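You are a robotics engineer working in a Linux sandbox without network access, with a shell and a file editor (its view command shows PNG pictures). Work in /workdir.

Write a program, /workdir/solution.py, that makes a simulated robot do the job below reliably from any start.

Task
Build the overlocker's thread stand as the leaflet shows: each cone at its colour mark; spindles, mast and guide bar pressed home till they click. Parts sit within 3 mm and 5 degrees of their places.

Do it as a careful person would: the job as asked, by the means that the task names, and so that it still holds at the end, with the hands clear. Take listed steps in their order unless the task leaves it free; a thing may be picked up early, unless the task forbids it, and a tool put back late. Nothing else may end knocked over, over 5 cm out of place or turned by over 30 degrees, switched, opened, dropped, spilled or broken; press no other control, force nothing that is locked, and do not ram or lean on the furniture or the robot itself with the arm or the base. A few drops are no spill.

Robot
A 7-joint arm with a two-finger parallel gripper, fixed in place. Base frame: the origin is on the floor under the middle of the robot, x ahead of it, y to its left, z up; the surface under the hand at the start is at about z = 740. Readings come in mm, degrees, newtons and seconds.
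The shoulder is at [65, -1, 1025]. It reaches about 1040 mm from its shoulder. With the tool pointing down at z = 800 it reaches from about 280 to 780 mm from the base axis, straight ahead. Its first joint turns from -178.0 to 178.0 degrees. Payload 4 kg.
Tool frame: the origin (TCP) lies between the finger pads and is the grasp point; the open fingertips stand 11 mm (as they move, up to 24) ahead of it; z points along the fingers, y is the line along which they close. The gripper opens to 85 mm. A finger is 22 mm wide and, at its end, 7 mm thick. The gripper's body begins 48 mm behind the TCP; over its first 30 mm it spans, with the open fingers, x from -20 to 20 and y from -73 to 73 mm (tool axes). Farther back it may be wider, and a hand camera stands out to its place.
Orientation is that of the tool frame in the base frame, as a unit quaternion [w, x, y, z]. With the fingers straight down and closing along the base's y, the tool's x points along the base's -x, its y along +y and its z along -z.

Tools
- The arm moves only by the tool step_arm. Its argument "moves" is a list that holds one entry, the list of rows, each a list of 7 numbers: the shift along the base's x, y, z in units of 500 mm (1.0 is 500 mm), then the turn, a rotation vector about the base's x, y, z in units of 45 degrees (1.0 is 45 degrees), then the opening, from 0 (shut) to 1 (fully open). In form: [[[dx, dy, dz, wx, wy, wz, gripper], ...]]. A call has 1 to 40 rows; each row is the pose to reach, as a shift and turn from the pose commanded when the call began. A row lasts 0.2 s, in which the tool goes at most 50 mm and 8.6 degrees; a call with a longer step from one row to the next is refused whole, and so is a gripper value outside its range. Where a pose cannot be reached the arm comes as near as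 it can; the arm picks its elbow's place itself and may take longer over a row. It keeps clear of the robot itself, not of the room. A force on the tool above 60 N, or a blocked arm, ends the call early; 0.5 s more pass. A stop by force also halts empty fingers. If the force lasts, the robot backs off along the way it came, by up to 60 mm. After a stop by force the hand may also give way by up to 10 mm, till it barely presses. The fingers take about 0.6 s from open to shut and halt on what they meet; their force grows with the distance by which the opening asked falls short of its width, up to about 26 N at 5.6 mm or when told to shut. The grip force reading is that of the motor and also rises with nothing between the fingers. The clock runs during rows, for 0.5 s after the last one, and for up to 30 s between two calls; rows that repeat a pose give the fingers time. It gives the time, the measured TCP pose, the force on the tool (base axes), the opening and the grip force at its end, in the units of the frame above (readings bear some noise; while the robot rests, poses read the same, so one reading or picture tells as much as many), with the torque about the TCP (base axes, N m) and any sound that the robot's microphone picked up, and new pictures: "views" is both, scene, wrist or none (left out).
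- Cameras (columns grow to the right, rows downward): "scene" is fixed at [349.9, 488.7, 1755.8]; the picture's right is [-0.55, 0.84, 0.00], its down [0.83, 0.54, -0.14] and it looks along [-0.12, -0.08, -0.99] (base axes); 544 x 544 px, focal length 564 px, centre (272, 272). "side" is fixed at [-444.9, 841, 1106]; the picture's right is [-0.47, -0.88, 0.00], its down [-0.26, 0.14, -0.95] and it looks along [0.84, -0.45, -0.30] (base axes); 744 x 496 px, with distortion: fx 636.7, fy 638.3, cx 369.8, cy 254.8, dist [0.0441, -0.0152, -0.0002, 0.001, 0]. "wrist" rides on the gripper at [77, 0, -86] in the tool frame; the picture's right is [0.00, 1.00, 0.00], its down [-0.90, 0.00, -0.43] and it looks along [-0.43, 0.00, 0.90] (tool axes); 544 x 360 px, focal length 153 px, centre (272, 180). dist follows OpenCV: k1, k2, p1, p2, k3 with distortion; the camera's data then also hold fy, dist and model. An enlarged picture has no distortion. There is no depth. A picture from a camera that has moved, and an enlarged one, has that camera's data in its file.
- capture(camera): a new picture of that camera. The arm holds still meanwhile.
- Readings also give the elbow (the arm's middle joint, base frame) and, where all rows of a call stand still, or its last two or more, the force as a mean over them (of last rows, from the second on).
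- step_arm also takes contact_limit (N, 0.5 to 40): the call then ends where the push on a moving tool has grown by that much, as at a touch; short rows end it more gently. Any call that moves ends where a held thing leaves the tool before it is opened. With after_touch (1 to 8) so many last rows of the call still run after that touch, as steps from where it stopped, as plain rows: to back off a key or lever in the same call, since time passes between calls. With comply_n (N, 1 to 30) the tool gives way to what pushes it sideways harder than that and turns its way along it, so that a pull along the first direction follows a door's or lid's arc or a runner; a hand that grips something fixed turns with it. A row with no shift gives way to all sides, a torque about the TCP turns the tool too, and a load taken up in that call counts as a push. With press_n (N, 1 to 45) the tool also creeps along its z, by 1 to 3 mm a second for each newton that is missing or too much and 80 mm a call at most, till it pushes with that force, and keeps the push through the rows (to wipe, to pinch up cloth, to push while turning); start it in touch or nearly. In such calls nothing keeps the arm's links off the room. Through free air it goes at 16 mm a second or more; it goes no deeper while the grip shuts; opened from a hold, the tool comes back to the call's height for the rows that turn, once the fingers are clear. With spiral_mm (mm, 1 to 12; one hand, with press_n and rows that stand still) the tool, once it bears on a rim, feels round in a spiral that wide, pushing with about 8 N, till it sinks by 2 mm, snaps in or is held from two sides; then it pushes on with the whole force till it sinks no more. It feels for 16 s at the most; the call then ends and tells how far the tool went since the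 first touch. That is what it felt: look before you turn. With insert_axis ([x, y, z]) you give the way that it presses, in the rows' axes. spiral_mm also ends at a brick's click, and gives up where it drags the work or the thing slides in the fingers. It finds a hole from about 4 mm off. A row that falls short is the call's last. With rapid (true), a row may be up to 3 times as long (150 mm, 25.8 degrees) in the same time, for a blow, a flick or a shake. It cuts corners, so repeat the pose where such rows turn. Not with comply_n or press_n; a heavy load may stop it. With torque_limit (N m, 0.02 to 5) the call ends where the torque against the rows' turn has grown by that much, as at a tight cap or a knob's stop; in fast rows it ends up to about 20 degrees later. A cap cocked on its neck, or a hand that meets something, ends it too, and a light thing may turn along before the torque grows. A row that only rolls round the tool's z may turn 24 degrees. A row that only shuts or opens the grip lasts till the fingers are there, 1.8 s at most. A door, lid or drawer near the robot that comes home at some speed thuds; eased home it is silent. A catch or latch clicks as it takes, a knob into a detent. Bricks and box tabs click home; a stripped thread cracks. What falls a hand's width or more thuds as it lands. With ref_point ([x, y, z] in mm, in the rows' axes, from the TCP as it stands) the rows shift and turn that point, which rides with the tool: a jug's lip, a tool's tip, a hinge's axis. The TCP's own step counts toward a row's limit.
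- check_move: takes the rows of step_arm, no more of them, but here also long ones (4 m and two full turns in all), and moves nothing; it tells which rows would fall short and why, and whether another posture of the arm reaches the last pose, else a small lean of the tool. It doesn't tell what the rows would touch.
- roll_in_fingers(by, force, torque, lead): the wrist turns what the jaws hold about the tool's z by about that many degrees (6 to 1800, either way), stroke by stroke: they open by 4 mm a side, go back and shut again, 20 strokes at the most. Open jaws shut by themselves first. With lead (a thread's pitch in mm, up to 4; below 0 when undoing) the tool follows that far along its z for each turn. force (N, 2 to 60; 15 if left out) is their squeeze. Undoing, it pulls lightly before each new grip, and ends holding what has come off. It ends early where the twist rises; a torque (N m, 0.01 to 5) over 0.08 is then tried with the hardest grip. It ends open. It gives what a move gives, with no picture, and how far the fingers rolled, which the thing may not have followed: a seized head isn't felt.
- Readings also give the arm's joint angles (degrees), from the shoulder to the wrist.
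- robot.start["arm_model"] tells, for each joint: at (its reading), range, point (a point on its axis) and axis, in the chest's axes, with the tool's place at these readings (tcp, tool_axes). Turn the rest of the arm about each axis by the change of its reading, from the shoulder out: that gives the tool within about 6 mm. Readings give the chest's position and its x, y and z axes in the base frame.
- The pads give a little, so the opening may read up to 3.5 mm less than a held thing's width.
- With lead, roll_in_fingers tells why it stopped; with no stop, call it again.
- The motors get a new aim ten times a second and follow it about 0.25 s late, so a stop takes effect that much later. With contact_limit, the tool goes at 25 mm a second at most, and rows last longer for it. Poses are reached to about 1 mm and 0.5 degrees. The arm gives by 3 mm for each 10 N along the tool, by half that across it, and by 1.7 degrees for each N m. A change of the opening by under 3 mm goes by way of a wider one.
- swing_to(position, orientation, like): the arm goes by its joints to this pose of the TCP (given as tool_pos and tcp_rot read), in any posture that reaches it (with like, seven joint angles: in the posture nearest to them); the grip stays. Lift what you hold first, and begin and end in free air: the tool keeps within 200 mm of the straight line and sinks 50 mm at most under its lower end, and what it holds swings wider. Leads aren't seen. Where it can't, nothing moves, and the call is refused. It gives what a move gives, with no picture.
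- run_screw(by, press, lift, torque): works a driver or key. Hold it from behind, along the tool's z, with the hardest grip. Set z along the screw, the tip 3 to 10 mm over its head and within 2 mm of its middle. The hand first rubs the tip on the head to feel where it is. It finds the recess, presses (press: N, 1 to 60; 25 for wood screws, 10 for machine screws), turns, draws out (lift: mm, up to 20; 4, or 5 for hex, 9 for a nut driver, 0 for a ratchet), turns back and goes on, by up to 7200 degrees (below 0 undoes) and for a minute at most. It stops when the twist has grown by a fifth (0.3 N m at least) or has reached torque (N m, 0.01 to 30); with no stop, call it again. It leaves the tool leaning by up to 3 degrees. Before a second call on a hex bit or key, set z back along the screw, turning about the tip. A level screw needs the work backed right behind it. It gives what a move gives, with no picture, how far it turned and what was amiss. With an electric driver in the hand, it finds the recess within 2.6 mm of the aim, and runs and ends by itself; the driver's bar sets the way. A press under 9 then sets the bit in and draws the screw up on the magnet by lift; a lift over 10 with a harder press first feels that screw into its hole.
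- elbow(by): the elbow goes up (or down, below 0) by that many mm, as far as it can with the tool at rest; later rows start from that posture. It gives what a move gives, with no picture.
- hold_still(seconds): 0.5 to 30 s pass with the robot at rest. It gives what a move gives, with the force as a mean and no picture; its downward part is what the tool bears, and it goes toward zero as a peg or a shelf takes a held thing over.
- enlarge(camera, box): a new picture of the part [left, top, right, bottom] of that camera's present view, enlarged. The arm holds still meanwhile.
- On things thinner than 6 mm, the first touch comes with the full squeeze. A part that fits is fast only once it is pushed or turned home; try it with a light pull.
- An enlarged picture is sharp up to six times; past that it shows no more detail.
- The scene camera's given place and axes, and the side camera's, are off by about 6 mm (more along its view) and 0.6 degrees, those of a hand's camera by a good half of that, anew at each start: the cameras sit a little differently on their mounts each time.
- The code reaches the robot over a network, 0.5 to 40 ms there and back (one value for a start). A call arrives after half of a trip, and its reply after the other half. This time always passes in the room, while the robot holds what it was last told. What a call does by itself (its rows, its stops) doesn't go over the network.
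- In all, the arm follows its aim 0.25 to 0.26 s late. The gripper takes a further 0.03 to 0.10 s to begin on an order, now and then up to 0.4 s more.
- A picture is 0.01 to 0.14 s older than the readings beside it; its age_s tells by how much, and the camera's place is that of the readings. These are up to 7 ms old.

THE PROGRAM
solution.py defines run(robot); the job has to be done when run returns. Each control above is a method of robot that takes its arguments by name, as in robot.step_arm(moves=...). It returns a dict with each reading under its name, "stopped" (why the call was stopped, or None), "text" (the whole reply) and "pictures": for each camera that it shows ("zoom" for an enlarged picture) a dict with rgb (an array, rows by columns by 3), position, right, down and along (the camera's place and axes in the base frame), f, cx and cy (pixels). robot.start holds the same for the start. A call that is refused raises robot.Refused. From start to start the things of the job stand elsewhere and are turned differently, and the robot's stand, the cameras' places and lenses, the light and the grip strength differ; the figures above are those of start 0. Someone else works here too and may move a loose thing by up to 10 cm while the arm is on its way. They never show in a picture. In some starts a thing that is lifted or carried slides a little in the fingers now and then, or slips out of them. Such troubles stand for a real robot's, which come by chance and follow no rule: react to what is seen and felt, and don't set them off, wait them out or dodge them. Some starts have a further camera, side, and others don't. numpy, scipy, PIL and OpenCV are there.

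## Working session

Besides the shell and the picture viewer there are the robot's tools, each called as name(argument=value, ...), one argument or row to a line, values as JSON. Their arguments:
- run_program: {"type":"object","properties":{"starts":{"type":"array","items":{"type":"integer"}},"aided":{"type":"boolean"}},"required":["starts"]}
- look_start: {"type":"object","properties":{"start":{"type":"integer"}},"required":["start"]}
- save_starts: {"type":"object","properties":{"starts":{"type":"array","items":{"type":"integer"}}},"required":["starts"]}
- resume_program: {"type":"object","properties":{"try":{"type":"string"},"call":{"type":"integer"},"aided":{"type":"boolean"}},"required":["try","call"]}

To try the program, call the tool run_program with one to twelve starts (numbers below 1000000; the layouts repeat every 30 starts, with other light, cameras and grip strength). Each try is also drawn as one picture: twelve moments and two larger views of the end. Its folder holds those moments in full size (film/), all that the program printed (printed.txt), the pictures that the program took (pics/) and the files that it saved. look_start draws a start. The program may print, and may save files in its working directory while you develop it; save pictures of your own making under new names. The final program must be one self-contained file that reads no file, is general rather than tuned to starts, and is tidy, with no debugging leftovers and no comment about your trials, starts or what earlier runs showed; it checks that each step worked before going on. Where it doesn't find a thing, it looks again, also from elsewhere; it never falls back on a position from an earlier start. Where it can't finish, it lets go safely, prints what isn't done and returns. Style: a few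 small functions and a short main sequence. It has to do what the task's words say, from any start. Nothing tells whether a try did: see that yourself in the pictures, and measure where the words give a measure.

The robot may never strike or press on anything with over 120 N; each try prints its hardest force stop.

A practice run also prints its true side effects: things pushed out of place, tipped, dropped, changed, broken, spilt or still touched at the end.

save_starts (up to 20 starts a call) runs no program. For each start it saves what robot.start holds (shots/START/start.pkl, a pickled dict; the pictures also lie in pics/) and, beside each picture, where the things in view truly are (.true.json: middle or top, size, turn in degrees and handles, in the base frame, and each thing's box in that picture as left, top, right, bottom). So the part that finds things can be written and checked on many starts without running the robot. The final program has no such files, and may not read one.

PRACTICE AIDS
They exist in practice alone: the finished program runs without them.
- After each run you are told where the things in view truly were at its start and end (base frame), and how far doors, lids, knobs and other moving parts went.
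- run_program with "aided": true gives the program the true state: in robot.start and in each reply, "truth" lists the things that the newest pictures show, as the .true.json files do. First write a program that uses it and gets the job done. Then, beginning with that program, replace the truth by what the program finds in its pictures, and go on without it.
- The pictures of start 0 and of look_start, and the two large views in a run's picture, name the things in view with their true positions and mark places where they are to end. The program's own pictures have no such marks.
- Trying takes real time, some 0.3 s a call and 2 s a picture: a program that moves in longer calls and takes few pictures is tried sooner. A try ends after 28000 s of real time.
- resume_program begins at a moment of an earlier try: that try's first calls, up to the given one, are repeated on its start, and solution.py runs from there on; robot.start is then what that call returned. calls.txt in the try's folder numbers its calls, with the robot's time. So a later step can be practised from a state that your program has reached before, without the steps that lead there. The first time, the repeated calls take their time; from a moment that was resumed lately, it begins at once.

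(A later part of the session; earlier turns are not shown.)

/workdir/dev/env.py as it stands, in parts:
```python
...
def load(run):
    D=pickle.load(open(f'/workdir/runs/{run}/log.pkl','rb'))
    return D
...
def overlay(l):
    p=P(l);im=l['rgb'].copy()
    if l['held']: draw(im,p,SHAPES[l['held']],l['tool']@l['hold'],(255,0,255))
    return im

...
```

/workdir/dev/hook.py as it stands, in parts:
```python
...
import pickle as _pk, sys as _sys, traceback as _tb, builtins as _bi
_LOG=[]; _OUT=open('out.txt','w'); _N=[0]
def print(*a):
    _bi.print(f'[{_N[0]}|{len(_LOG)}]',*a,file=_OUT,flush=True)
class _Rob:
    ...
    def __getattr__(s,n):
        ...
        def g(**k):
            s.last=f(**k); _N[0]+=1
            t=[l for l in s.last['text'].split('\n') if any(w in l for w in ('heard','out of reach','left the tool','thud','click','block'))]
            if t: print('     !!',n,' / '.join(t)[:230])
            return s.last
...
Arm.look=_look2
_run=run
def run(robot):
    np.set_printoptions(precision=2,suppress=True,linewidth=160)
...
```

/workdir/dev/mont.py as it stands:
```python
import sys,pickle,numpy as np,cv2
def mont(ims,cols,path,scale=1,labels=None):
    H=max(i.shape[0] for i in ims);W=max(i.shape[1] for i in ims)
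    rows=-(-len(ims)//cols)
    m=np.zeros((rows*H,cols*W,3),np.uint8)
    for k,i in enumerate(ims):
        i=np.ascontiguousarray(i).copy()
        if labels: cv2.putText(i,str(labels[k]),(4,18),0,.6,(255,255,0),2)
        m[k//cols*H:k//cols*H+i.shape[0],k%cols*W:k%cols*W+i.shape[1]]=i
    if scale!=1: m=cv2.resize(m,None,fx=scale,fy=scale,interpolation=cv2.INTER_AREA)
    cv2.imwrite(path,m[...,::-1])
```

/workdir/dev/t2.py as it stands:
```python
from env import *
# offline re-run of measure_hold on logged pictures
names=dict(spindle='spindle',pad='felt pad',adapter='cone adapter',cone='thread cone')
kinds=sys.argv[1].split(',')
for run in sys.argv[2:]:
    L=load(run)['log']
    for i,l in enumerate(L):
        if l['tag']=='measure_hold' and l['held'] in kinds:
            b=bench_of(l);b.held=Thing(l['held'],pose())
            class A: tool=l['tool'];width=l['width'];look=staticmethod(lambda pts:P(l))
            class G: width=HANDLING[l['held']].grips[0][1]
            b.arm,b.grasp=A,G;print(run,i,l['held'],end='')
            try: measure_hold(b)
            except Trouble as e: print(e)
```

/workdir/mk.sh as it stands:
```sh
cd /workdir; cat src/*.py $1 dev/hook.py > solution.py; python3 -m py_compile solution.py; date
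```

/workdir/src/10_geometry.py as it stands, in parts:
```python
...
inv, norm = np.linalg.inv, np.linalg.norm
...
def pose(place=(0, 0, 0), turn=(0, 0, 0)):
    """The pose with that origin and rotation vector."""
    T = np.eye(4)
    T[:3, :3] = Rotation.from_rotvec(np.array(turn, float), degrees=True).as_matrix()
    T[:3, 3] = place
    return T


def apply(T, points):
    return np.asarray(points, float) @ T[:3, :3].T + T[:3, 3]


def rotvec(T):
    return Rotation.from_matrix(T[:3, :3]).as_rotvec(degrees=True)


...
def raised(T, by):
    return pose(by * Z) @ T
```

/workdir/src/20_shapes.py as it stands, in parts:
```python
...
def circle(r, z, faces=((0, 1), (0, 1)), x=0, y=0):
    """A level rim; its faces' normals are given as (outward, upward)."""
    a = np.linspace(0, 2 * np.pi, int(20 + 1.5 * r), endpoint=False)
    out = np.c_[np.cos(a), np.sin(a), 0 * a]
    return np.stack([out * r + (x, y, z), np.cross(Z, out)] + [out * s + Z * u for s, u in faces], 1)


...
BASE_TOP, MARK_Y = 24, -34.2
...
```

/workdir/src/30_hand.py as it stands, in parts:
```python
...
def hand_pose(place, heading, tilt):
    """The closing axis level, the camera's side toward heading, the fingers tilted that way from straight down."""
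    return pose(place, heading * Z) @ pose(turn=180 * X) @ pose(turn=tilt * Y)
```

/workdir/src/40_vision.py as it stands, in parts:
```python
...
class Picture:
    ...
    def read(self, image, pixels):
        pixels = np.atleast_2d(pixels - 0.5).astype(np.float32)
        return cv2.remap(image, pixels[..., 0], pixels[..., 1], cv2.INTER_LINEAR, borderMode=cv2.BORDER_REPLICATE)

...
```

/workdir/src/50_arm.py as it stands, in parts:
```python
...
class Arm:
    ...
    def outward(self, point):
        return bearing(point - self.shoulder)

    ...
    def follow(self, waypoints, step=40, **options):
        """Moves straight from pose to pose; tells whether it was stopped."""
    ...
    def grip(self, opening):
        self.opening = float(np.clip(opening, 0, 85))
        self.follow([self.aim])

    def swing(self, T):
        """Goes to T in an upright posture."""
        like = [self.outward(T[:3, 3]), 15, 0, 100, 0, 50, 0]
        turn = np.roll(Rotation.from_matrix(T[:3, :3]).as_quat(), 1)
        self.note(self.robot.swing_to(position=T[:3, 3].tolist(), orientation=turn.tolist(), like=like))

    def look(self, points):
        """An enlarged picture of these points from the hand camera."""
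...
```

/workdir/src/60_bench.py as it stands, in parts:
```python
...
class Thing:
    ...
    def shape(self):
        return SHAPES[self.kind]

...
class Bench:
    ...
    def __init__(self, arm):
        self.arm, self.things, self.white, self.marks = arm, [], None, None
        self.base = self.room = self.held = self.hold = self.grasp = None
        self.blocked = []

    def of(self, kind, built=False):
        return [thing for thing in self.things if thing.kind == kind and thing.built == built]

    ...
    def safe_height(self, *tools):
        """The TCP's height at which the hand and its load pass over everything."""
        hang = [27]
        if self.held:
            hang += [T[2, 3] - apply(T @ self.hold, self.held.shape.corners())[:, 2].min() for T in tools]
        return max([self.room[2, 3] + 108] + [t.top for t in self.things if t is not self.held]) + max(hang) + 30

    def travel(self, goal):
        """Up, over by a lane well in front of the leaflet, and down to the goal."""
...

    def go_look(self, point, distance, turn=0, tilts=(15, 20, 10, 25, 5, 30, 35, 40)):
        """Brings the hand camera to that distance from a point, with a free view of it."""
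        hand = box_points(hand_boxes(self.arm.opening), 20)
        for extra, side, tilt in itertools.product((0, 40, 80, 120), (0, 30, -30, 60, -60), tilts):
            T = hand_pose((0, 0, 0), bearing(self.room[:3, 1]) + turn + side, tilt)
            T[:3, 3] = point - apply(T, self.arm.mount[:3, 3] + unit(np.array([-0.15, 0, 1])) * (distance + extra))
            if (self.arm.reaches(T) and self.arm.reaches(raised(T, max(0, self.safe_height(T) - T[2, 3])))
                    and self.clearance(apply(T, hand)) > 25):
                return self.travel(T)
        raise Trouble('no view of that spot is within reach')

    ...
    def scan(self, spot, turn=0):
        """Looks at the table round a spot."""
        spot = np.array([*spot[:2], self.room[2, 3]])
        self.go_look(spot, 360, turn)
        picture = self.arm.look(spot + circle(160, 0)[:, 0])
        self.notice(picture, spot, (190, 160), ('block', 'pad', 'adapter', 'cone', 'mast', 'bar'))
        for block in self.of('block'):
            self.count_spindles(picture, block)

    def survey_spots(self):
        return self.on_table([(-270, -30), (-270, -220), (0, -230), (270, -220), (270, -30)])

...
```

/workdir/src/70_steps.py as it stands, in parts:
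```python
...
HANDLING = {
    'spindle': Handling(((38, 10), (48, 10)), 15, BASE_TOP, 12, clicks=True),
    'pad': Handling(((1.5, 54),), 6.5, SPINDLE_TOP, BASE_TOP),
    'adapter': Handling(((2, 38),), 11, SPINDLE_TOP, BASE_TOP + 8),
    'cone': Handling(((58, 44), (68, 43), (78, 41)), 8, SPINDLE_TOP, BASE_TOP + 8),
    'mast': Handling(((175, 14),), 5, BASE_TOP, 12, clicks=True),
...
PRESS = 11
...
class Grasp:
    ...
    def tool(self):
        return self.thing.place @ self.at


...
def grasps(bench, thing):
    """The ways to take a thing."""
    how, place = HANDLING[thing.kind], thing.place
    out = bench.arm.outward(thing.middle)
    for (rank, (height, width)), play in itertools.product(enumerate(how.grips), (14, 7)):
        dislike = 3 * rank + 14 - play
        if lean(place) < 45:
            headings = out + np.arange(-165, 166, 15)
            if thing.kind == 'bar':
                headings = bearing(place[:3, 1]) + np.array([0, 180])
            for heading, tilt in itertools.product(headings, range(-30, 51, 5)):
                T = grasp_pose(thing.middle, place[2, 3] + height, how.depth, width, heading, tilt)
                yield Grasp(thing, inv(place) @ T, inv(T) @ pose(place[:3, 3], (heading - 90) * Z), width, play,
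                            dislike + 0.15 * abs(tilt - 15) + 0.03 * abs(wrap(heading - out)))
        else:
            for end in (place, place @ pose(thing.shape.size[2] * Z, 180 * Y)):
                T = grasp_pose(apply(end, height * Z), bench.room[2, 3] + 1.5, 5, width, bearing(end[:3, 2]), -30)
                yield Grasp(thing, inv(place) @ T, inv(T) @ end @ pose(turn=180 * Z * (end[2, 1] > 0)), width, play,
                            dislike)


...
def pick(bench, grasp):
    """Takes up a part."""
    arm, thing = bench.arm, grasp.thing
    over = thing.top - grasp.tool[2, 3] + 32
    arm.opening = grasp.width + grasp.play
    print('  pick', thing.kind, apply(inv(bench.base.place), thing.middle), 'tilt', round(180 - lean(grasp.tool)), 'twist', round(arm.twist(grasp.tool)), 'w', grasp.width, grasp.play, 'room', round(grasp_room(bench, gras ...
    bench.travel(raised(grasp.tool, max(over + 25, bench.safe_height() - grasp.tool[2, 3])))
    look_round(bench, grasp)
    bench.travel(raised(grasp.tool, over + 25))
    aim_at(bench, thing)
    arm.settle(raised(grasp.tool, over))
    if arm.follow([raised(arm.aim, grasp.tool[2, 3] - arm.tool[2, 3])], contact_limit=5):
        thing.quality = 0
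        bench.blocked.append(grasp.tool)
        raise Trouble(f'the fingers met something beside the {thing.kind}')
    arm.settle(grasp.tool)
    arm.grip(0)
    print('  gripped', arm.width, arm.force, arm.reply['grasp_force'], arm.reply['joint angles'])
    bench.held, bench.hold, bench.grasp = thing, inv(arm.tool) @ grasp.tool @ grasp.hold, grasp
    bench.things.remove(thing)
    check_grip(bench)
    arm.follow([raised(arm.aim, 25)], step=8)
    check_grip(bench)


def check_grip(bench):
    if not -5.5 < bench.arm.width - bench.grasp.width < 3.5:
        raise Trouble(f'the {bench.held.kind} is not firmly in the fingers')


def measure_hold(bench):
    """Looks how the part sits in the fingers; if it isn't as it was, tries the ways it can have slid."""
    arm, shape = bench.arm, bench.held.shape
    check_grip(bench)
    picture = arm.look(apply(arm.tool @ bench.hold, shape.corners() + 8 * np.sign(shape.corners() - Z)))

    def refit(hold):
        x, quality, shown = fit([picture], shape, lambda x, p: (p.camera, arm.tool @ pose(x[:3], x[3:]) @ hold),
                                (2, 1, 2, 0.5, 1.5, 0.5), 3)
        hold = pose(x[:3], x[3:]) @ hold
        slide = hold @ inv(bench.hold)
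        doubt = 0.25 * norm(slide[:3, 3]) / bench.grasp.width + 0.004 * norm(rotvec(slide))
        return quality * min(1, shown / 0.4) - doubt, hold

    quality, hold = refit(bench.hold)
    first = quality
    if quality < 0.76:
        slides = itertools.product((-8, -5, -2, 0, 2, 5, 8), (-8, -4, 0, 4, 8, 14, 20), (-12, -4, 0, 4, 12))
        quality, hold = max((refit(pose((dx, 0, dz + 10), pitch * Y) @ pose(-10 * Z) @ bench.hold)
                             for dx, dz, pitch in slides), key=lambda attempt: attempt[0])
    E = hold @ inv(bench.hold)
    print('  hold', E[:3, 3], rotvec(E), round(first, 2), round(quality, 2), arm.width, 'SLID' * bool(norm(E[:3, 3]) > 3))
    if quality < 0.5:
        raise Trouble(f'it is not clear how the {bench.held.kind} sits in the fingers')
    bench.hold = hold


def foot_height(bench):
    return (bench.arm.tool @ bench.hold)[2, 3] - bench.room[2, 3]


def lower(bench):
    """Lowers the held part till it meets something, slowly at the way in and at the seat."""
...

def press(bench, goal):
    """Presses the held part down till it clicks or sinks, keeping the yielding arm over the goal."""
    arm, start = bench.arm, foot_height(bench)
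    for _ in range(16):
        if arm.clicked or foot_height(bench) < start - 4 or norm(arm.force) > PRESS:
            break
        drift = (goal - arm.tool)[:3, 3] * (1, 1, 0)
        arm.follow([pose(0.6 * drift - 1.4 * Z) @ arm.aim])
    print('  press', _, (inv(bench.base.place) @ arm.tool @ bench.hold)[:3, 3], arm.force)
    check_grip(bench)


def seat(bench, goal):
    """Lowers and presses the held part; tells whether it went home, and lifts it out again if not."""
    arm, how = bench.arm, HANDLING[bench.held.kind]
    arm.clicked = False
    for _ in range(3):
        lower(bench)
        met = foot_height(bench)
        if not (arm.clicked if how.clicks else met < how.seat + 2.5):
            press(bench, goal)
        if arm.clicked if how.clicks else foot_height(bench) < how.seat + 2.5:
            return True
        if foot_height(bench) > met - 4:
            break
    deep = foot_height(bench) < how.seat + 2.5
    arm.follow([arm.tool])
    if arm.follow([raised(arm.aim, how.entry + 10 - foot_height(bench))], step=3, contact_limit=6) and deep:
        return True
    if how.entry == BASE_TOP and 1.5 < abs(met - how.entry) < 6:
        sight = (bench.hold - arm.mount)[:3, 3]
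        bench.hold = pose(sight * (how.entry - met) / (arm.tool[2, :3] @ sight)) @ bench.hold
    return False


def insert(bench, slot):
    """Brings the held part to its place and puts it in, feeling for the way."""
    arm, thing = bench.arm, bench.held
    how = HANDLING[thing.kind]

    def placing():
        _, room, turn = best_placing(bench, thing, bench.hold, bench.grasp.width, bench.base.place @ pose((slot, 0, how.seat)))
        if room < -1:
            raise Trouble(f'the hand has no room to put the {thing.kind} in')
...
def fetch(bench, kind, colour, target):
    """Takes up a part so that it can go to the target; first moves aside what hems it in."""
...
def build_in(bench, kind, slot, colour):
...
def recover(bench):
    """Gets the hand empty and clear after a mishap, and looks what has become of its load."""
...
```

View /workdir/pics/show.png

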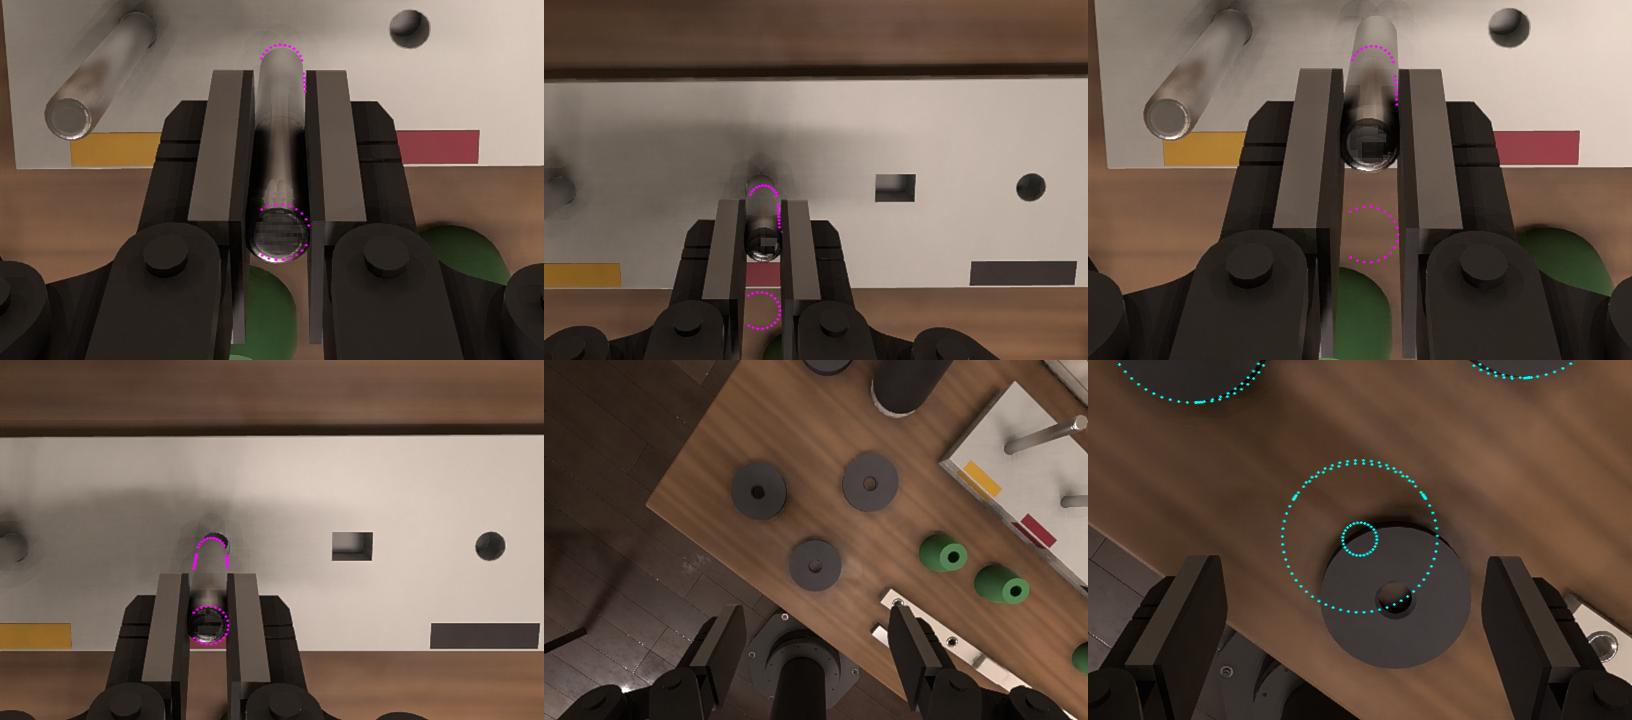

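```bash
cd /workdir && python3 - <<'E'
p='dev/hook.py';s=open(p).read()
s=s.replace("            s.last=f(**k); _N[0]+=1\n","            if _N[0]>LIMIT: raise RuntimeError('watchdog')\n            s.last=f(**k); _N[0]+=1\n")
s=s.replace("_LOG=[];","LIMIT=globals().get('LIMIT',760); _LOG=[];")
open(p,'w').write(s)

p='src/70_steps.py';s=open(p).read()
old=s[s.index("        slide = hold @ inv(bench.hold)\n"):s.index("    E = hold @ inv(bench.hold)")]
new='''        slide = arm.tool[:3, :3] @ (hold @ inv(bench.hold))[:3, 3]
        doubt = norm(slide * (60 / bench.grasp.width, 60 / bench.grasp.width, 1)) + norm(rotvec(hold @ inv(bench.hold)))
        return quality * min(1, shown / 0.4) - 0.004 * doubt, hold

    quality, hold = refit(bench.hold)
    first = quality
    if quality < 0.76:
        down = -arm.tool[2, :3]
        slides = itertools.product(np.arange(-5, 31, 2.5), (-4, 0, 4), (-10, -4, 0, 4, 10))
        quality, hold = max((refit(pose(fall * down + side * np.cross(Y, down) + 15 * Z, pitch * Y) @ pose(-15 * Z)
                                   @ bench.hold) for fall, side, pitch in slides), key=lambda attempt: attempt[0])
'''
s=s.replace(old,new)
old=s[s.index("def press("):s.index("def insert(")]
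new='''def press(bench, goal):
    """Presses the held part down till it clicks or sinks, keeping the yielding arm over the goal, and eases off."""
    arm, start, eased = bench.arm, foot_height(bench), bench.arm.aim
    for _ in range(16):
        if arm.clicked or foot_height(bench) < start - 4:
            break
        if norm(arm.force) > PRESS:
            arm.follow([eased] * 3, step=3)
            break
        arm.follow([pose(0.6 * (goal - arm.tool)[:3, 3] * (1, 1, 0) - 1.4 * Z) @ arm.aim])
    print('  press', _, (inv(bench.base.place) @ arm.tool @ bench.hold)[:3, 3], arm.force)
    check_grip(bench)


def seat(bench, goal):
    """Lowers and presses the held part; tells whether it went home, and lifts it out again if not."""
    arm, how = bench.arm, HANDLING[bench.held.kind]

    def is_home():
        return arm.clicked if how.clicks else foot_height(bench) < how.seat + 2.5

    arm.clicked = False
    for _ in range(3):
        lower(bench)
        met = foot_height(bench)
        if not is_home():
            press(bench, goal)
        if is_home():
            return True
        if foot_height(bench) > met - 4:
            break
    deep = foot_height(bench) < how.seat + 2.5
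    held_fast = arm.follow([raised(arm.aim, how.entry + 10 - foot_height(bench))], step=3, contact_limit=6)
    if how.entry == BASE_TOP and 1.5 < abs(met - how.entry) < 5:
        sight = (bench.hold - arm.mount)[:3, 3]
        bench.hold = pose(sight * (how.entry - met) / (arm.tool[2, :3] @ sight)) @ bench.hold
    return held_fast and (deep or arm.clicked)


'''
s=s.replace(old,new)
s=s.replace('''    arm.opening = grasp.width + grasp.play
''','''    bench.straighten_arm()
    arm.opening = grasp.width + grasp.play
''')
s=s.replace('''            for end in (place, place @ pose(thing.shape.size[2] * Z, 180 * Y)):
''','''            for end in (place, place @ pose(thing.shape.size[2] * Z, 180 * Y)):
                if (end[:3, 2] @ bench.base.place[:3, 0] > 0) != bench.mast_foot_left:
                    continue
''')
open(p,'w').write(s)

p='src/60_bench.py';s=open(p).read()
s=s.replace("        self.blocked = []\n","        self.blocked, self.mast_foot_left = [], False\n")
s=s.replace('''    def go_look(''','''    def straighten_arm(self):
        """If the elbow has wandered or the wrist has flipped, swings back upright, high over the table's front."""
        joints = self.arm.reply['joint angles']
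        if abs(joints[2]) > 30 or abs(joints[4]) > 90:
            print('  STRAIGHTEN', joints)
            place = apply(self.room, (-100, -230, 0)) + (self.safe_height() + 50 - self.room[2, 3]) * Z
            T = hand_pose(place, self.arm.outward(place), 5)
            try:
                self.travel(T)
            finally:
                self.arm.swing(T)
                print('   ->', self.arm.reply['joint angles'])

    def go_look(''')
s=s.replace("        self.go_look(spot, 360, turn)\n","        self.straighten_arm()\n        self.go_look(spot, 360, turn)\n")
open(p,'w').write(s)
E
cat > dev/e1.py <<'E'
LIMIT=330
def build(b):
    arm=b.arm
    m=b.of('mast')[0]
    for z in (8,242):
        p=apply(m.place,z*Z);b.go_look(p,130,0,(15,20,25,30));arm.look(p+circle(15,0)[:,0])
    global NUDGES
    NUDGES=NUDGES[:2]
    try: build_in(b,'mast',0,None)
    except Trouble as t: print('TROUBLE',t);recover(b)
    for kind,col,x,y in (('spindle',None,100,-190),('adapter',None,-20,-215),('cone',0,20,-200),('spindle',None,150,-100),('adapter',None,100,-70),('bar',None,0,-180)):
        try:
            fetch(b,kind,col,b.base.place@pose((-124,0,HANDLING[kind].seat)))
            T=b.base.place@pose((x,y,0))@inv(b.hold)
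            b.travel(raised(T,130));arm.follow([pose(arm.aim[:3,3],(6,4,0))@pose(-arm.aim[:3,3])@arm.aim])
            arm.grip(85);b.held=None;arm.follow([arm.aim]*8)
            b.scan(T[:3,3]);print('dropped',kind,[(apply(inv(b.base.place),t['centre']),t['tilt'],t['yaw']) for t in arm.robot.last['truth'] if t['tilt']>3])
        except Trouble as t: print('TROUBLE',t);recover(b)
    for spot in b.survey_spots(): b.scan(spot)
E
sh mk.sh dev/e1.py; cd dev; sed -i 's/b.arm,b.grasp=A,G;/A.tool=l["tool"];b.arm,b.grasp=A,G;/' t2.py; python3 t2.py spindle 015_start0 012_start19;python3 t2.py cone,adapter 006_start0
```

```text
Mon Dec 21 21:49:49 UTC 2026
015_start0 13 spindle  hold [ 0.05 -0.99 -0.31] [-0.07  0.22 -0.03] 0.79 0.79 10.1 
015_start0 19 spindle  hold [-0.74 -0.17  0.15] [-0.22 -0.1  -0.06] 0.92 0.92 9.6 
015_start0 21 spindle  hold [-0.89  0.59 20.22] [-0.17 -1.76 -0.03] 0.36 0.73 9.7 SLID
015_start0 27 spindle  hold [-0.75 -0.32 -0.15] [-0.06  0.08 -0.01] 0.88 0.88 9.9 
015_start0 33 spindle  hold [-0.82 -0.05 -0.17] [0.03 0.32 0.  ] 0.88 0.88 10.0 
012_start19 11 spindle  hold [ 0.41 -0.53  0.02] [-0.11  0.12 -0.04] 0.84 0.84 10.1 
012_start19 15 spindle  hold [-0.17 -1.34 -1.62] [-0.31 -0.45 -0.05] 0.7 0.9 9.5 
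012_start19 19 spindle  hold [-0.26 -1.07 -0.32] [-0.03  0.34 -0.01] 0.77 0.77 9.8 
012_start19 23 spindle  hold [-1.11 -0.38 -0.45] [-0.05  0.13 -0.01] 0.91 0.91 10.0 
006_start0 36 adapter  hold [-0.05 -1.07 -0.04] [ 0.05  0.04 -0.01] 0.96 0.96 36.4 
006_start0 39 adapter  hold [-2.38 -0.75 -2.93] [-0.05 -0.99 -0.03] 0.89 0.89 36.0 SLID
006_start0 42 adapter  hold [ 0.23 -0.42  0.08] [-0.07  0.08 -0.04] 0.97 0.97 36.7 
006_start0 45 adapter  hold [-0.13 -0.29 -0.06] [0.03 0.1  0.  ] 0.95 0.95 37.5 
006_start0 48 cone  hold [ 1.14 -1.27 -0.64] [-0.3   0.75 -0.13] 0.82 0.82 41.8 
006_start0 51 conethe cone is not firmly in the fingers
006_start0 54 cone  hold [ 1.09 -0.67 -1.27] [0.11 0.12 0.03] 0.81 0.81 41.6 
006_start0 57 cone  hold [ 0.88 -1.16 -0.9 ] [-0.65  0.06 -0.26] 0.81 0.81 41.6 
```

run_program(
  starts=[3],
  aided=true,
)

```text
start 3: the program ran to its end; ended at 359 s after 186 calls; force stops 0; side effects: ts yellow on the floor; picture: runs/016_start3/film.png
truly, at the start (base frame, mm): thread stand base middle [607.0, 149.0, 752.0], turned -94.0 degrees; felt pad middle [432.0, 444.0, 744.0], turned 118.0 degrees; cone adapter middle [513.0, 426.0, 757.0], turned -133.0 degrees; yellow thread cone middle [535.0, -125.0, 794.0], turned 43.0 degrees; felt pad middle [390.0, 335.0, 744.0], turned -153.0 degrees; cone adapter middle [514.0, 192.0, 757.0], turned -35.0 degrees; red thread cone middle [605.0, 452.0, 794.0], turned 90.0 degrees; felt pad middle [501.0, 276.0, 744.0], turned 88.0 degrees; cone adapter middle [441.0, -22.0, 757.0], turned 178.0 degrees; black thread cone middle [610.0, 372.0, 794.0], turned -2.0 degrees; felt pad middle [725.0, 449.0, 744.0], turned 161.0 degrees; cone adapter middle [515.0, 93.0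, 757.0], turned 131.0 degrees; white thread cone middle [618.0, -73.0, 794.0], turned 84.0 degrees; spindle middle [426.0, -61.0, 781.0], turned 90.0 degrees; spindle middle [474.0, -61.0, 781.0], turned 90.0 degrees; spindle middle [426.0, -109.0, 781.0], turned 90.0 degrees
truly, at the end (base frame, mm): thread stand base middle [607.0, 149.0, 752.0], turned -94.0 degrees; felt pad middle [432.0, 444.0, 744.0], turned 118.0 degrees; cone adapter middle [390.0, 208.0, 757.0], turned 137.0 degrees; yellow thread cone middle [233.0, 217.0, 23.0], turned 61.0 degrees; felt pad middle [390.0, 335.0, 744.0], turned -153.0 degrees; cone adapter middle [514.0, 192.0, 757.0], turned -35.0 degrees; red thread cone middle [605.0, 452.0, 794.0], turned 90.0 degrees; felt pad middle [501.0, 276.0, 744.0], turned 88.0 degrees; cone adapter middle [437.0, -27.0, 757.0], turned -180.0 degrees; black thread cone middle [610.0, 372.0, 794.0], turned -2.0 degrees; felt pad middle [725.0, 449.0, 744.0], turned 161.0 degrees; cone adapter middle [485.0, 94.0, 757.0], turned 110.0 degrees; white thread cone middle [618.0, -73.0, 794.0], turned 84.0 degrees; spindle middle [426.0, -61.0, 781.0], turned 90.0 degrees; spindle middle [426.0, 7.0, 745.0], turned 58.0 degrees; spindle middle [426.0, -109.0, 781.0], turned 90.0 degrees
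```

```bash
cd /workdir; grep -vE ' base | aim |gripped' runs/016_start3/out.txt | sed 's/  */ /g' | cut -c1-190 | head -50; cd dev; python3 - <<'E'
from env import *
L=load('016_start3')['log']
idx=[i for i,l in enumerate(L) if l['tag']=='build']+[i for i,l in enumerate(L) if l['tag']=='scan' and i>10][:7]
mont([overlay(L[i]) for i in idx],3,'/workdir/pics/show.png',labels=idx)
E
```

```text
[13|5] leaflet 0.29723042
[13|5] [-27. 71.6 0. ] [607.5 149.76 739.76]
[13|5] STRAIGHTEN [75.3, 45.6, 53.9, 105.6, -14.1, 32.3, -57.9]
[15|5] -> [36.6, 24.7, 2.4, 92.6, -1.5, 57.8, 1.7]
[23|9] STRAIGHTEN [51.0, -15.2, 64.8, 124.4, 14.3, 48.2, 4.4]
[25|9] -> [36.6, 24.7, 2.4, 92.4, -1.5, 58.1, 1.5]
[31|12] pick mast [ 26. -196.03 5. ] tilt 30 twist 58 w 14 7 room 4
[48|15] joints [16.2, 25.4, -25.6, 131.8, 121.2, 52.5, -148.7] turn 0
[49|16] hold [-0.59 -0.42 2.67] [ 0.03 2.17 -0. ] 0.25 0.77 14.1 
[55|17] down [-0.13 1.03 11.76] [-0.7 -0.3 0.5]
[58|17] !! step_arm heard: snap
[58|17] press 3 [ 0.32 2.29 10.71] [ 3. -0.9 4.4]
[62|18] seat [-0.31 1.15 -1.2 0.24 0.16 -0. ] 0.9 0.89
[62|18] STRAIGHTEN [11.6, 14.5, -24.9, 122.7, 103.7, 37.8, -125.1]
[64|18] -> [34.4, 19.7, -1.0, 71.1, 0.3, 84.3, -0.4]
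[64|18] pick spindle [ 219.73 -117.88 41. ] tilt 10 twist 0 w 10 14 room 10
[80|20] !! step_arm heard: thud
[83|21] dropped spindle [(array([ 150.71, -167.83, 5.24]), 90, 56.0)]
[83|21] pick adapter [-268.7 -114.11 17. ] tilt 15 twist 0 w 38 14 room 13
[102|24] dropped adapter [(array([ 150.71, -167.83, 5.24]), 90, 56.0)]
[102|24] pick cone [279.57 -53.25 54. ] tilt 15 twist 0 w 44 14 room 44
[116|26] !! step_arm heard: thud, thud, thud
[119|27] dropped cone [(array([ -39.76, -378.91, -716.76]), 94, 61.0), (array([ 150.71, -167.83, 5.24]), 90, 56.0)]
[119|27] pick spindle [ 269.04 -115.53 41. ] tilt 10 twist 0 w 10 14 room 18
[135|29] !! step_arm heard: thud
[138|30] dropped spindle [(array([ -39.76, -378.91, -716.76]), 94, 61.0), (array([ 150.71, -167.83, 5.24]), 90, 56.0)]
[138|30] pick adapter [ 63.59 -88.63 17. ] tilt 10 twist 0 w 38 14 room 13
[154|32] !! step_arm heard: thud
[157|33] dropped adapter [(array([ -39.76, -378.91, -716.76]), 94, 61.0), (array([ 150.71, -167.83, 5.24]), 90, 56.0)]
[157|33] pick bar [ 5.54 -157.86 10. ] tilt 5 twist -22 w 32 14 room 18
[174|36] dropped bar [(array([ -39.76, -378.91, -716.76]), 94, 61.0), (array([ 155.98, -171.46, 5.24]), 90, 58.0)]
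[182|40] STRAIGHTEN [8.5, -5.8, 33.2, 123.8, -3.9, 47.4, 26.0]
[184|40] -> [35.6, 19.5, 0.8, 71.4, -0.3, 84.1, 0.3]
```

View /workdir/pics/show.png

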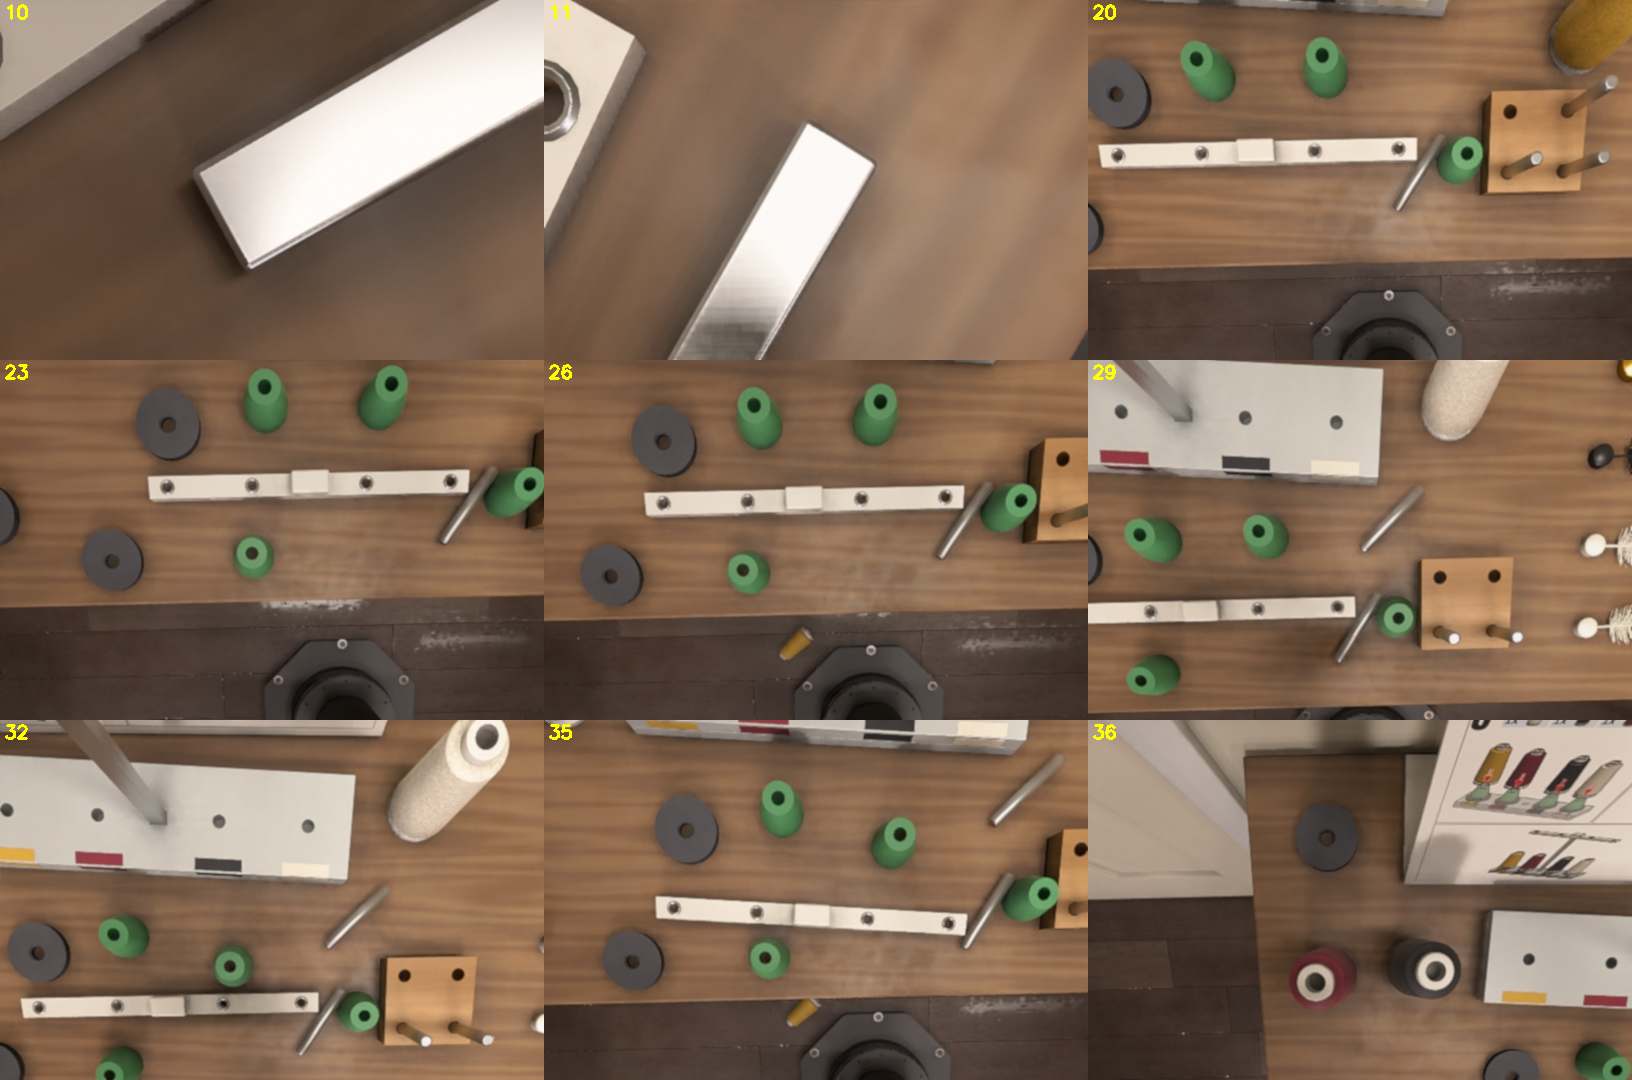

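```bash
cd /workdir && python3 - <<'E'
p='dev/hook.py';s=open(p).read()
s=s.replace("_run=run\n",'''_recover=recover
def recover(b):
    k=b.held and b.held.kind
    try: _recover(b)
    finally:
        if k: print('   truth after',k,[(t['name'][-8:],apply(inv(b.base.place),t['centre']).round(),t['tilt']) for t in b.arm.robot.last.get('truth') or [] if k in t['name'].split()[-1] or t['tilt']>3])
_run=run
''')
open(p,'w').write(s)
E
sh mk.sh
```

```text
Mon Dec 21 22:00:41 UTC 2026
```

run_program(
  starts=[4,5,6,7,8,9],
  aided=true,
)

```text
start 4: the program ran to its end; ended at 784 s after 538 calls; force stops 0; side effects: none; picture: runs/017_start4/film.png
truly, at the start (base frame, mm): thread stand base middle [676.0, 142.0, 752.0], turned -88.0 degrees; felt pad middle [444.0, 378.0, 744.0], turned -177.0 degrees; cone adapter middle [561.0, 261.0, 757.0], turned 40.0 degrees; yellow thread cone middle [713.0, -172.0, 794.0], turned 1.0 degrees; felt pad middle [779.0, 459.0, 744.0], turned -116.0 degrees; cone adapter middle [556.0, 77.0, 757.0], turned -129.0 degrees; red thread cone middle [662.0, 448.0, 794.0], turned 150.0 degrees; felt pad middle [570.0, 442.0, 744.0], turned 94.0 degrees; cone adapter middle [451.0, 15.0, 757.0], turned 69.0 degrees; black thread cone middle [675.0, 365.0, 794.0], turned 101.0 degrees; felt pad middle [586.0, 367.0, 744.0], turned 86.0 degrees; cone adapter middle [593.0, 6.0, 757.0], turned -103.0 degrees; white thread cone middle [658.0, -88.0, 794.0], turned -54.0 degrees; spindle middle [476.0, -61.0, 781.0], turned 90.0 degrees; spindle middle [524.0, -61.0, 781.0], turned 90.0 degrees; spindle middle [476.0, -109.0, 781.0], turned 90.0 degrees
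truly, at the end (base frame, mm): thread stand base middle [676.0, 142.0, 752.0], turned -88.0 degrees; felt pad middle [672.0, 265.0, 768.0], turned 126.0 degrees; cone adapter middle [673.0, 192.0, 789.0], turned 12.0 degrees; yellow thread cone middle [672.0, 266.0, 826.0], turned 17.0 degrees; felt pad middle [680.0, 18.0, 768.0], turned 168.0 degrees; cone adapter middle [677.0, 92.0, 789.0], turned -106.0 degrees; red thread cone middle [672.0, 192.0, 826.0], turned 69.0 degrees; felt pad middle [674.0, 191.0, 768.0], turned 68.0 degrees; cone adapter middle [679.0, 18.0, 789.0], turned 128.0 degrees; black thread cone middle [676.0, 93.0, 826.0], turned 57.0 degrees; felt pad middle [677.0, 91.0, 768.0], turned 38.0 degrees; cone adapter middle [672.0, 266.0, 789.0], turned -103.0 degrees; white thread cone middle [678.0, 19.0, 826.0], turned -29.0 degrees; spindle middle [677.0, 92.0, 789.0], turned 100.0 degrees; spindle middle [672.0, 266.0, 789.0], turned 100.0 degrees; spindle middle [679.0, 18.0, 789.0], turned 136.0 degrees

start 5: the program ran to its end; ended at 1137 s after 455 calls; force stops 0; side effects: none; picture: runs/017_start5/film.png
truly, at the start (base frame, mm): thread stand base middle [340.0, 473.0, 752.0], turned -44.0 degrees; felt pad middle [162.0, 502.0, 744.0], turned 72.0 degrees; cone adapter middle [77.0, 546.0, 757.0], turned -43.0 degrees; yellow thread cone middle [476.0, 224.0, 794.0], turned 31.0 degrees; felt pad middle [32.0, 477.0, 744.0], turned 163.0 degrees; cone adapter middle [370.0, 320.0, 757.0], turned -36.0 degrees; red thread cone middle [45.0, 617.0, 794.0], turned 161.0 degrees; felt pad middle [-47.0, 541.0, 744.0], turned 23.0 degrees; cone adapter middle [593.0, 357.0, 757.0], turned -176.0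 degrees; black thread cone middle [176.0, 626.0, 794.0], turned 131.0 degrees; felt pad middle [199.0, 736.0, 744.0], turned -136.0 degrees; cone adapter middle [370.0, 90.0, 757.0], turned -174.0 degrees; white thread cone middle [502.0, 321.0, 794.0], turned -106.0 degrees; spindle middle [344.0, 187.0, 781.0], turned 135.0 degrees; spindle middle [378.0, 221.0, 781.0], turned 135.0 degrees; spindle middle [378.0, 153.0, 781.0], turned 135.0 degrees
truly, at the end (base frame, mm): thread stand base middle [340.0, 473.0, 752.0], turned -44.0 degrees; felt pad middle [305.0, 508.0, 768.0], turned 116.0 degrees; cone adapter middle [77.0, 546.0, 757.0], turned -43.0 degrees; yellow thread cone middle [476.0, 224.0, 794.0], turned 31.0 degrees; felt pad middle [376.0, 439.0, 768.0], turned 134.0 degrees; cone adapter middle [370.0, 320.0, 757.0], turned -36.0 degrees; red thread cone middle [45.0, 617.0, 794.0], turned 161.0 degrees; felt pad middle [251.0, 560.0, 768.0], turned 14.0 degrees; cone adapter middle [593.0, 357.0, 757.0], turned -176.0 degrees; black thread cone middle [176.0, 626.0, 794.0], turned 131.0 degrees; felt pad middle [279.0, 744.0, 766.0], turned -100.0 degrees; cone adapter middle [370.0, 90.0, 757.0], turned -174.0 degrees; white thread cone middle [502.0, 321.0, 794.0], turned -106.0 degrees; spindle middle [376.0, 438.0, 789.0], turned -152.0 degrees; spindle middle [250.0, 559.0, 789.0], turned 147.0 degrees; spindle middle [429.0, 387.0, 789.0], turned -145.0 degrees

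start 6: the program ran to its end; ended at 907 s after 618 calls; force stops 0; side effects: none; picture: runs/017_start6/film.png
truly, at the start (base frame, mm): thread stand base middle [292.0, 509.0, 752.0], turned -44.0 degrees; felt pad middle [-30.0, 606.0, 744.0], turned -144.0 degrees; cone adapter middle [156.0, 522.0, 757.0], turned 139.0 degrees; yellow thread cone middle [442.0, 273.0, 794.0], turned 133.0 degrees; felt pad middle [22.0, 482.0, 744.0], turned 137.0 degrees; cone adapter middle [284.0, 373.0, 757.0], turned 170.0 degrees; red thread cone middle [23.0, 683.0, 794.0], turned 19.0 degrees; felt pad middle [139.0, 773.0, 744.0], turned -57.0 degrees; cone adapter middle [563.0, 389.0, 757.0], turned 89.0 degrees; black thread cone middle [113.0, 650.0, 794.0], turned 142.0 degrees; felt pad middle [75.0, 574.0, 744.0], turned -115.0 degrees; cone adapter middle [331.0, 108.0, 757.0], turned -22.0 degrees; white thread cone middle [446.0, 370.0, 794.0], turned 133.0 degrees; spindle middle [309.0, 223.0, 781.0], turned 135.0 degrees; spindle middle [343.0, 257.0, 781.0], turned 135.0 degrees; spindle middle [343.0, 189.0, 781.0], turned 135.0 degrees
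truly, at the end (base frame, mm): thread stand base middle [292.0, 509.0, 752.0], turned -44.0 degrees; felt pad middle [256.0, 544.0, 768.0], turned -167.0 degrees; cone adapter middle [203.0, 595.0, 789.0], turned 105.0 degrees; yellow thread cone middle [203.0, 595.0, 826.0], turned 144.0 degrees; felt pad middle [328.0, 475.0, 768.0], turned 29.0 degrees; cone adapter middle [257.0, 543.0, 789.0], turned 155.0 degrees; red thread cone middle [257.0, 542.0, 826.0], turned 2.0 degrees; felt pad middle [380.0, 422.0, 768.0], turned -113.0 degrees; cone adapter middle [381.0, 422.0, 789.0], turned -9.0 degrees; black thread cone middle [326.0, 473.0, 826.0], turned 117.0 degrees; felt pad middle [203.0, 596.0, 768.0], turned 172.0 degrees; cone adapter middle [327.0, 474.0, 789.0], turned 91.0 degrees; white thread cone middle [381.0, 421.0, 826.0], turned 150.0 degrees; spindle middle [328.0, 474.0, 789.0], turned -162.0 degrees; spindle middle [203.0, 595.0, 789.0], turned 153.0 degrees; spindle middle [381.0, 422.0, 789.0], turned 147.0 degrees

start 7: the program ran to its end; ended at 757 s after 521 calls; force stops 0; side effects: none; picture: runs/017_start7/film.png
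truly, at the start (base frame, mm): thread stand base middle [449.0, 571.0, 752.0], turned -47.0 degrees; felt pad middle [87.0, 629.0, 744.0], turned 78.0 degrees; cone adapter middle [303.0, 574.0, 757.0], turned 130.0 degrees; yellow thread cone middle [595.0, 332.0, 794.0], turned -126.0 degrees; felt pad middle [174.0, 579.0, 744.0], turned 111.0 degrees; cone adapter middle [413.0, 456.0, 757.0], turned 106.0 degrees; red thread cone middle [246.0, 737.0, 794.0], turned 156.0 degrees; felt pad middle [160.0, 682.0, 744.0], turned 128.0 degrees; cone adapter middle [421.0, 252.0, 757.0], turned -10.0 degrees; black thread cone middle [319.0, 812.0, 794.0], turned -135.0 degrees; felt pad middle [250.0, 620.0, 744.0], turned 141.0 degrees; cone adapter middle [481.0, 381.0, 757.0], turned -109.0 degrees; white thread cone middle [609.0, 432.0, 794.0], turned 154.0 degrees; spindle middle [486.0, 258.0, 781.0], turned 135.0 degrees; spindle middle [520.0, 292.0, 781.0], turned 135.0 degrees; spindle middle [520.0, 224.0, 781.0], turned 135.0 degrees
truly, at the end (base frame, mm): thread stand base middle [449.0, 571.0, 752.0], turned -47.0 degrees; felt pad middle [365.0, 663.0, 768.0], turned 20.0 degrees; cone adapter middle [483.0, 534.0, 789.0], turned 106.0 degrees; yellow thread cone middle [365.0, 662.0, 826.0], turned -116.0 degrees; felt pad middle [484.0, 535.0, 768.0], turned 61.0 degrees; cone adapter middle [416.0, 608.0, 789.0], turned 96.0 degrees; red thread cone middle [415.0, 608.0, 826.0], turned 137.0 degrees; felt pad middle [415.0, 608.0, 768.0], turned 118.0 degrees; cone adapter middle [533.0, 480.0, 789.0], turned 28.0 degrees; black thread cone middle [484.0, 534.0, 826.0], turned -164.0 degrees; felt pad middle [534.0, 481.0, 768.0],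 turned 37.0 degrees; cone adapter middle [366.0, 662.0, 789.0], turned -108.0 degrees; white thread cone middle [533.0, 480.0, 826.0], turned -172.0 degrees; spindle middle [365.0, 662.0, 789.0], turned 147.0 degrees; spindle middle [416.0, 608.0, 789.0], turned 145.0 degrees; spindle middle [483.0, 535.0, 789.0], turned 152.0 degrees

start 8: the program ran to its end; ended at 776 s after 541 calls; force stops 0; side effects: none; picture: runs/017_start8/film.png
truly, at the start (base frame, mm): thread stand base middle [399.0, 479.0, 752.0], turned -42.0 degrees; felt pad middle [31.0, 556.0, 744.0], turned 174.0 degrees; cone adapter middle [243.0, 496.0, 757.0], turned 135.0 degrees; yellow thread cone middle [533.0, 224.0, 794.0], turned 139.0 degrees; felt pad middle [118.0, 498.0, 744.0], turned 160.0 degrees; cone adapter middle [303.0, 434.0, 757.0], turned 107.0 degrees; red thread cone middle [161.0, 669.0, 794.0], turned 111.0 degrees; felt pad middle [105.0, 601.0, 744.0], turned -123.0 degrees; cone adapter middle [363.0, 380.0, 757.0], turned 111.0 degrees; black thread cone middle [251.0, 632.0, 794.0], turned -116.0 degrees; felt pad middle [198.0, 576.0, 744.0], turned 138.0 degrees; cone adapter middle [489.0, 282.0, 757.0], turned 22.0 degrees; white thread cone middle [573.0, 323.0, 794.0], turned 180.0 degrees; spindle middle [415.0, 187.0, 781.0], turned 135.0 degrees; spindle middle [449.0, 221.0, 781.0], turned 135.0 degrees; spindle middle [449.0, 153.0, 781.0], turned 135.0 degrees
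truly, at the end (base frame, mm): thread stand base middle [399.0, 479.0, 752.0], turned -42.0 degrees; felt pad middle [362.0, 512.0, 768.0], turned 143.0 degrees; cone adapter middle [307.0, 563.0, 789.0], turned 114.0 degrees; yellow thread cone middle [307.0, 563.0, 826.0], turned 161.0 degrees; felt pad middle [491.0, 397.0, 768.0], turned -175.0 degrees; cone adapter middle [362.0, 513.0, 789.0], turned 94.0 degrees; red thread cone middle [362.0, 512.0, 826.0], turned 108.0 degrees; felt pad middle [307.0, 563.0, 768.0], turned -116.0 degrees; cone adapter middle [491.0, 397.0, 789.0], turned 139.0 degrees; black thread cone middle [436.0, 445.0, 826.0], turned -156.0 degrees; felt pad middle [436.0, 447.0, 768.0], turned 78.0 degrees; cone adapter middle [436.0, 445.0, 789.0], turned 82.0 degrees; white thread cone middle [491.0, 395.0, 826.0], turned -150.0 degrees; spindle middle [307.0, 562.0, 789.0], turned 155.0 degrees; spindle middle [362.0, 513.0, 789.0], turned 153.0 degrees; spindle middle [491.0, 397.0, 789.0], turned 162.0 degrees

start 9: the program ran to its end; ended at 788 s after 548 calls; force stops 0; side effects: none; picture: runs/017_start9/film.png
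truly, at the start (base frame, mm): thread stand base middle [318.0, 547.0, 752.0], turned -44.0 degrees; felt pad middle [-20.0, 607.0, 744.0], turned 151.0 degrees; cone adapter middle [192.0, 543.0, 757.0], turned -47.0 degrees; yellow thread cone middle [456.0, 327.0, 794.0], turned -41.0 degrees; felt pad middle [26.0, 524.0, 744.0], turned 58.0 degrees; cone adapter middle [221.0, 484.0, 757.0], turned 125.0 degrees; red thread cone middle [216.0, 766.0, 794.0], turned -147.0 degrees; felt pad middle [51.0, 672.0, 744.0], turned 138.0 degrees; cone adapter middle [295.0, 453.0, 757.0], turned 143.0 degrees; black thread cone middle [135.0, 704.0, 794.0], turned -92.0 degrees; felt pad middle [107.0, 622.0, 744.0], turned 135.0 degrees; cone adapter middle [332.0, 376.0, 757.0], turned -92.0 degrees; white thread cone middle [497.0, 393.0, 794.0], turned 118.0 degrees; spindle middle [344.0, 258.0, 781.0], turned 135.0 degrees; spindle middle [378.0, 292.0, 781.0], turned 135.0 degrees; spindle middle [378.0, 224.0, 781.0], turned 135.0 degrees
truly, at the end (base frame, mm): thread stand base middle [318.0, 547.0, 752.0], turned -44.0 degrees; felt pad middle [355.0, 513.0, 768.0], turned 85.0 degrees; cone adapter middle [228.0, 632.0, 789.0], turned -77.0 degrees; yellow thread cone middle [228.0, 632.0, 826.0], turned -35.0 degrees; felt pad middle [229.0, 633.0, 768.0], turned -4.0 degrees; cone adapter middle [407.0, 461.0, 789.0], turned 100.0 degrees; red thread cone middle [281.0, 580.0, 826.0], turned -165.0 degrees; felt pad middle [406.0, 461.0, 768.0], turned 139.0 degrees; cone adapter middle [282.0, 581.0, 789.0], turned 142.0 degrees; black thread cone middle [352.0, 511.0, 826.0], turned -130.0 degrees; felt pad middle [281.0, 582.0, 768.0], turned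 140.0 degrees; cone adapter middle [354.0, 512.0, 789.0], turned -99.0 degrees; white thread cone middle [406.0, 460.0, 826.0], turned 136.0 degrees; spindle middle [228.0, 633.0, 789.0], turned 139.0 degrees; spindle middle [282.0, 581.0, 789.0], turned 139.0 degrees; spindle middle [354.0, 512.0, 789.0], turned 146.0 degrees
```

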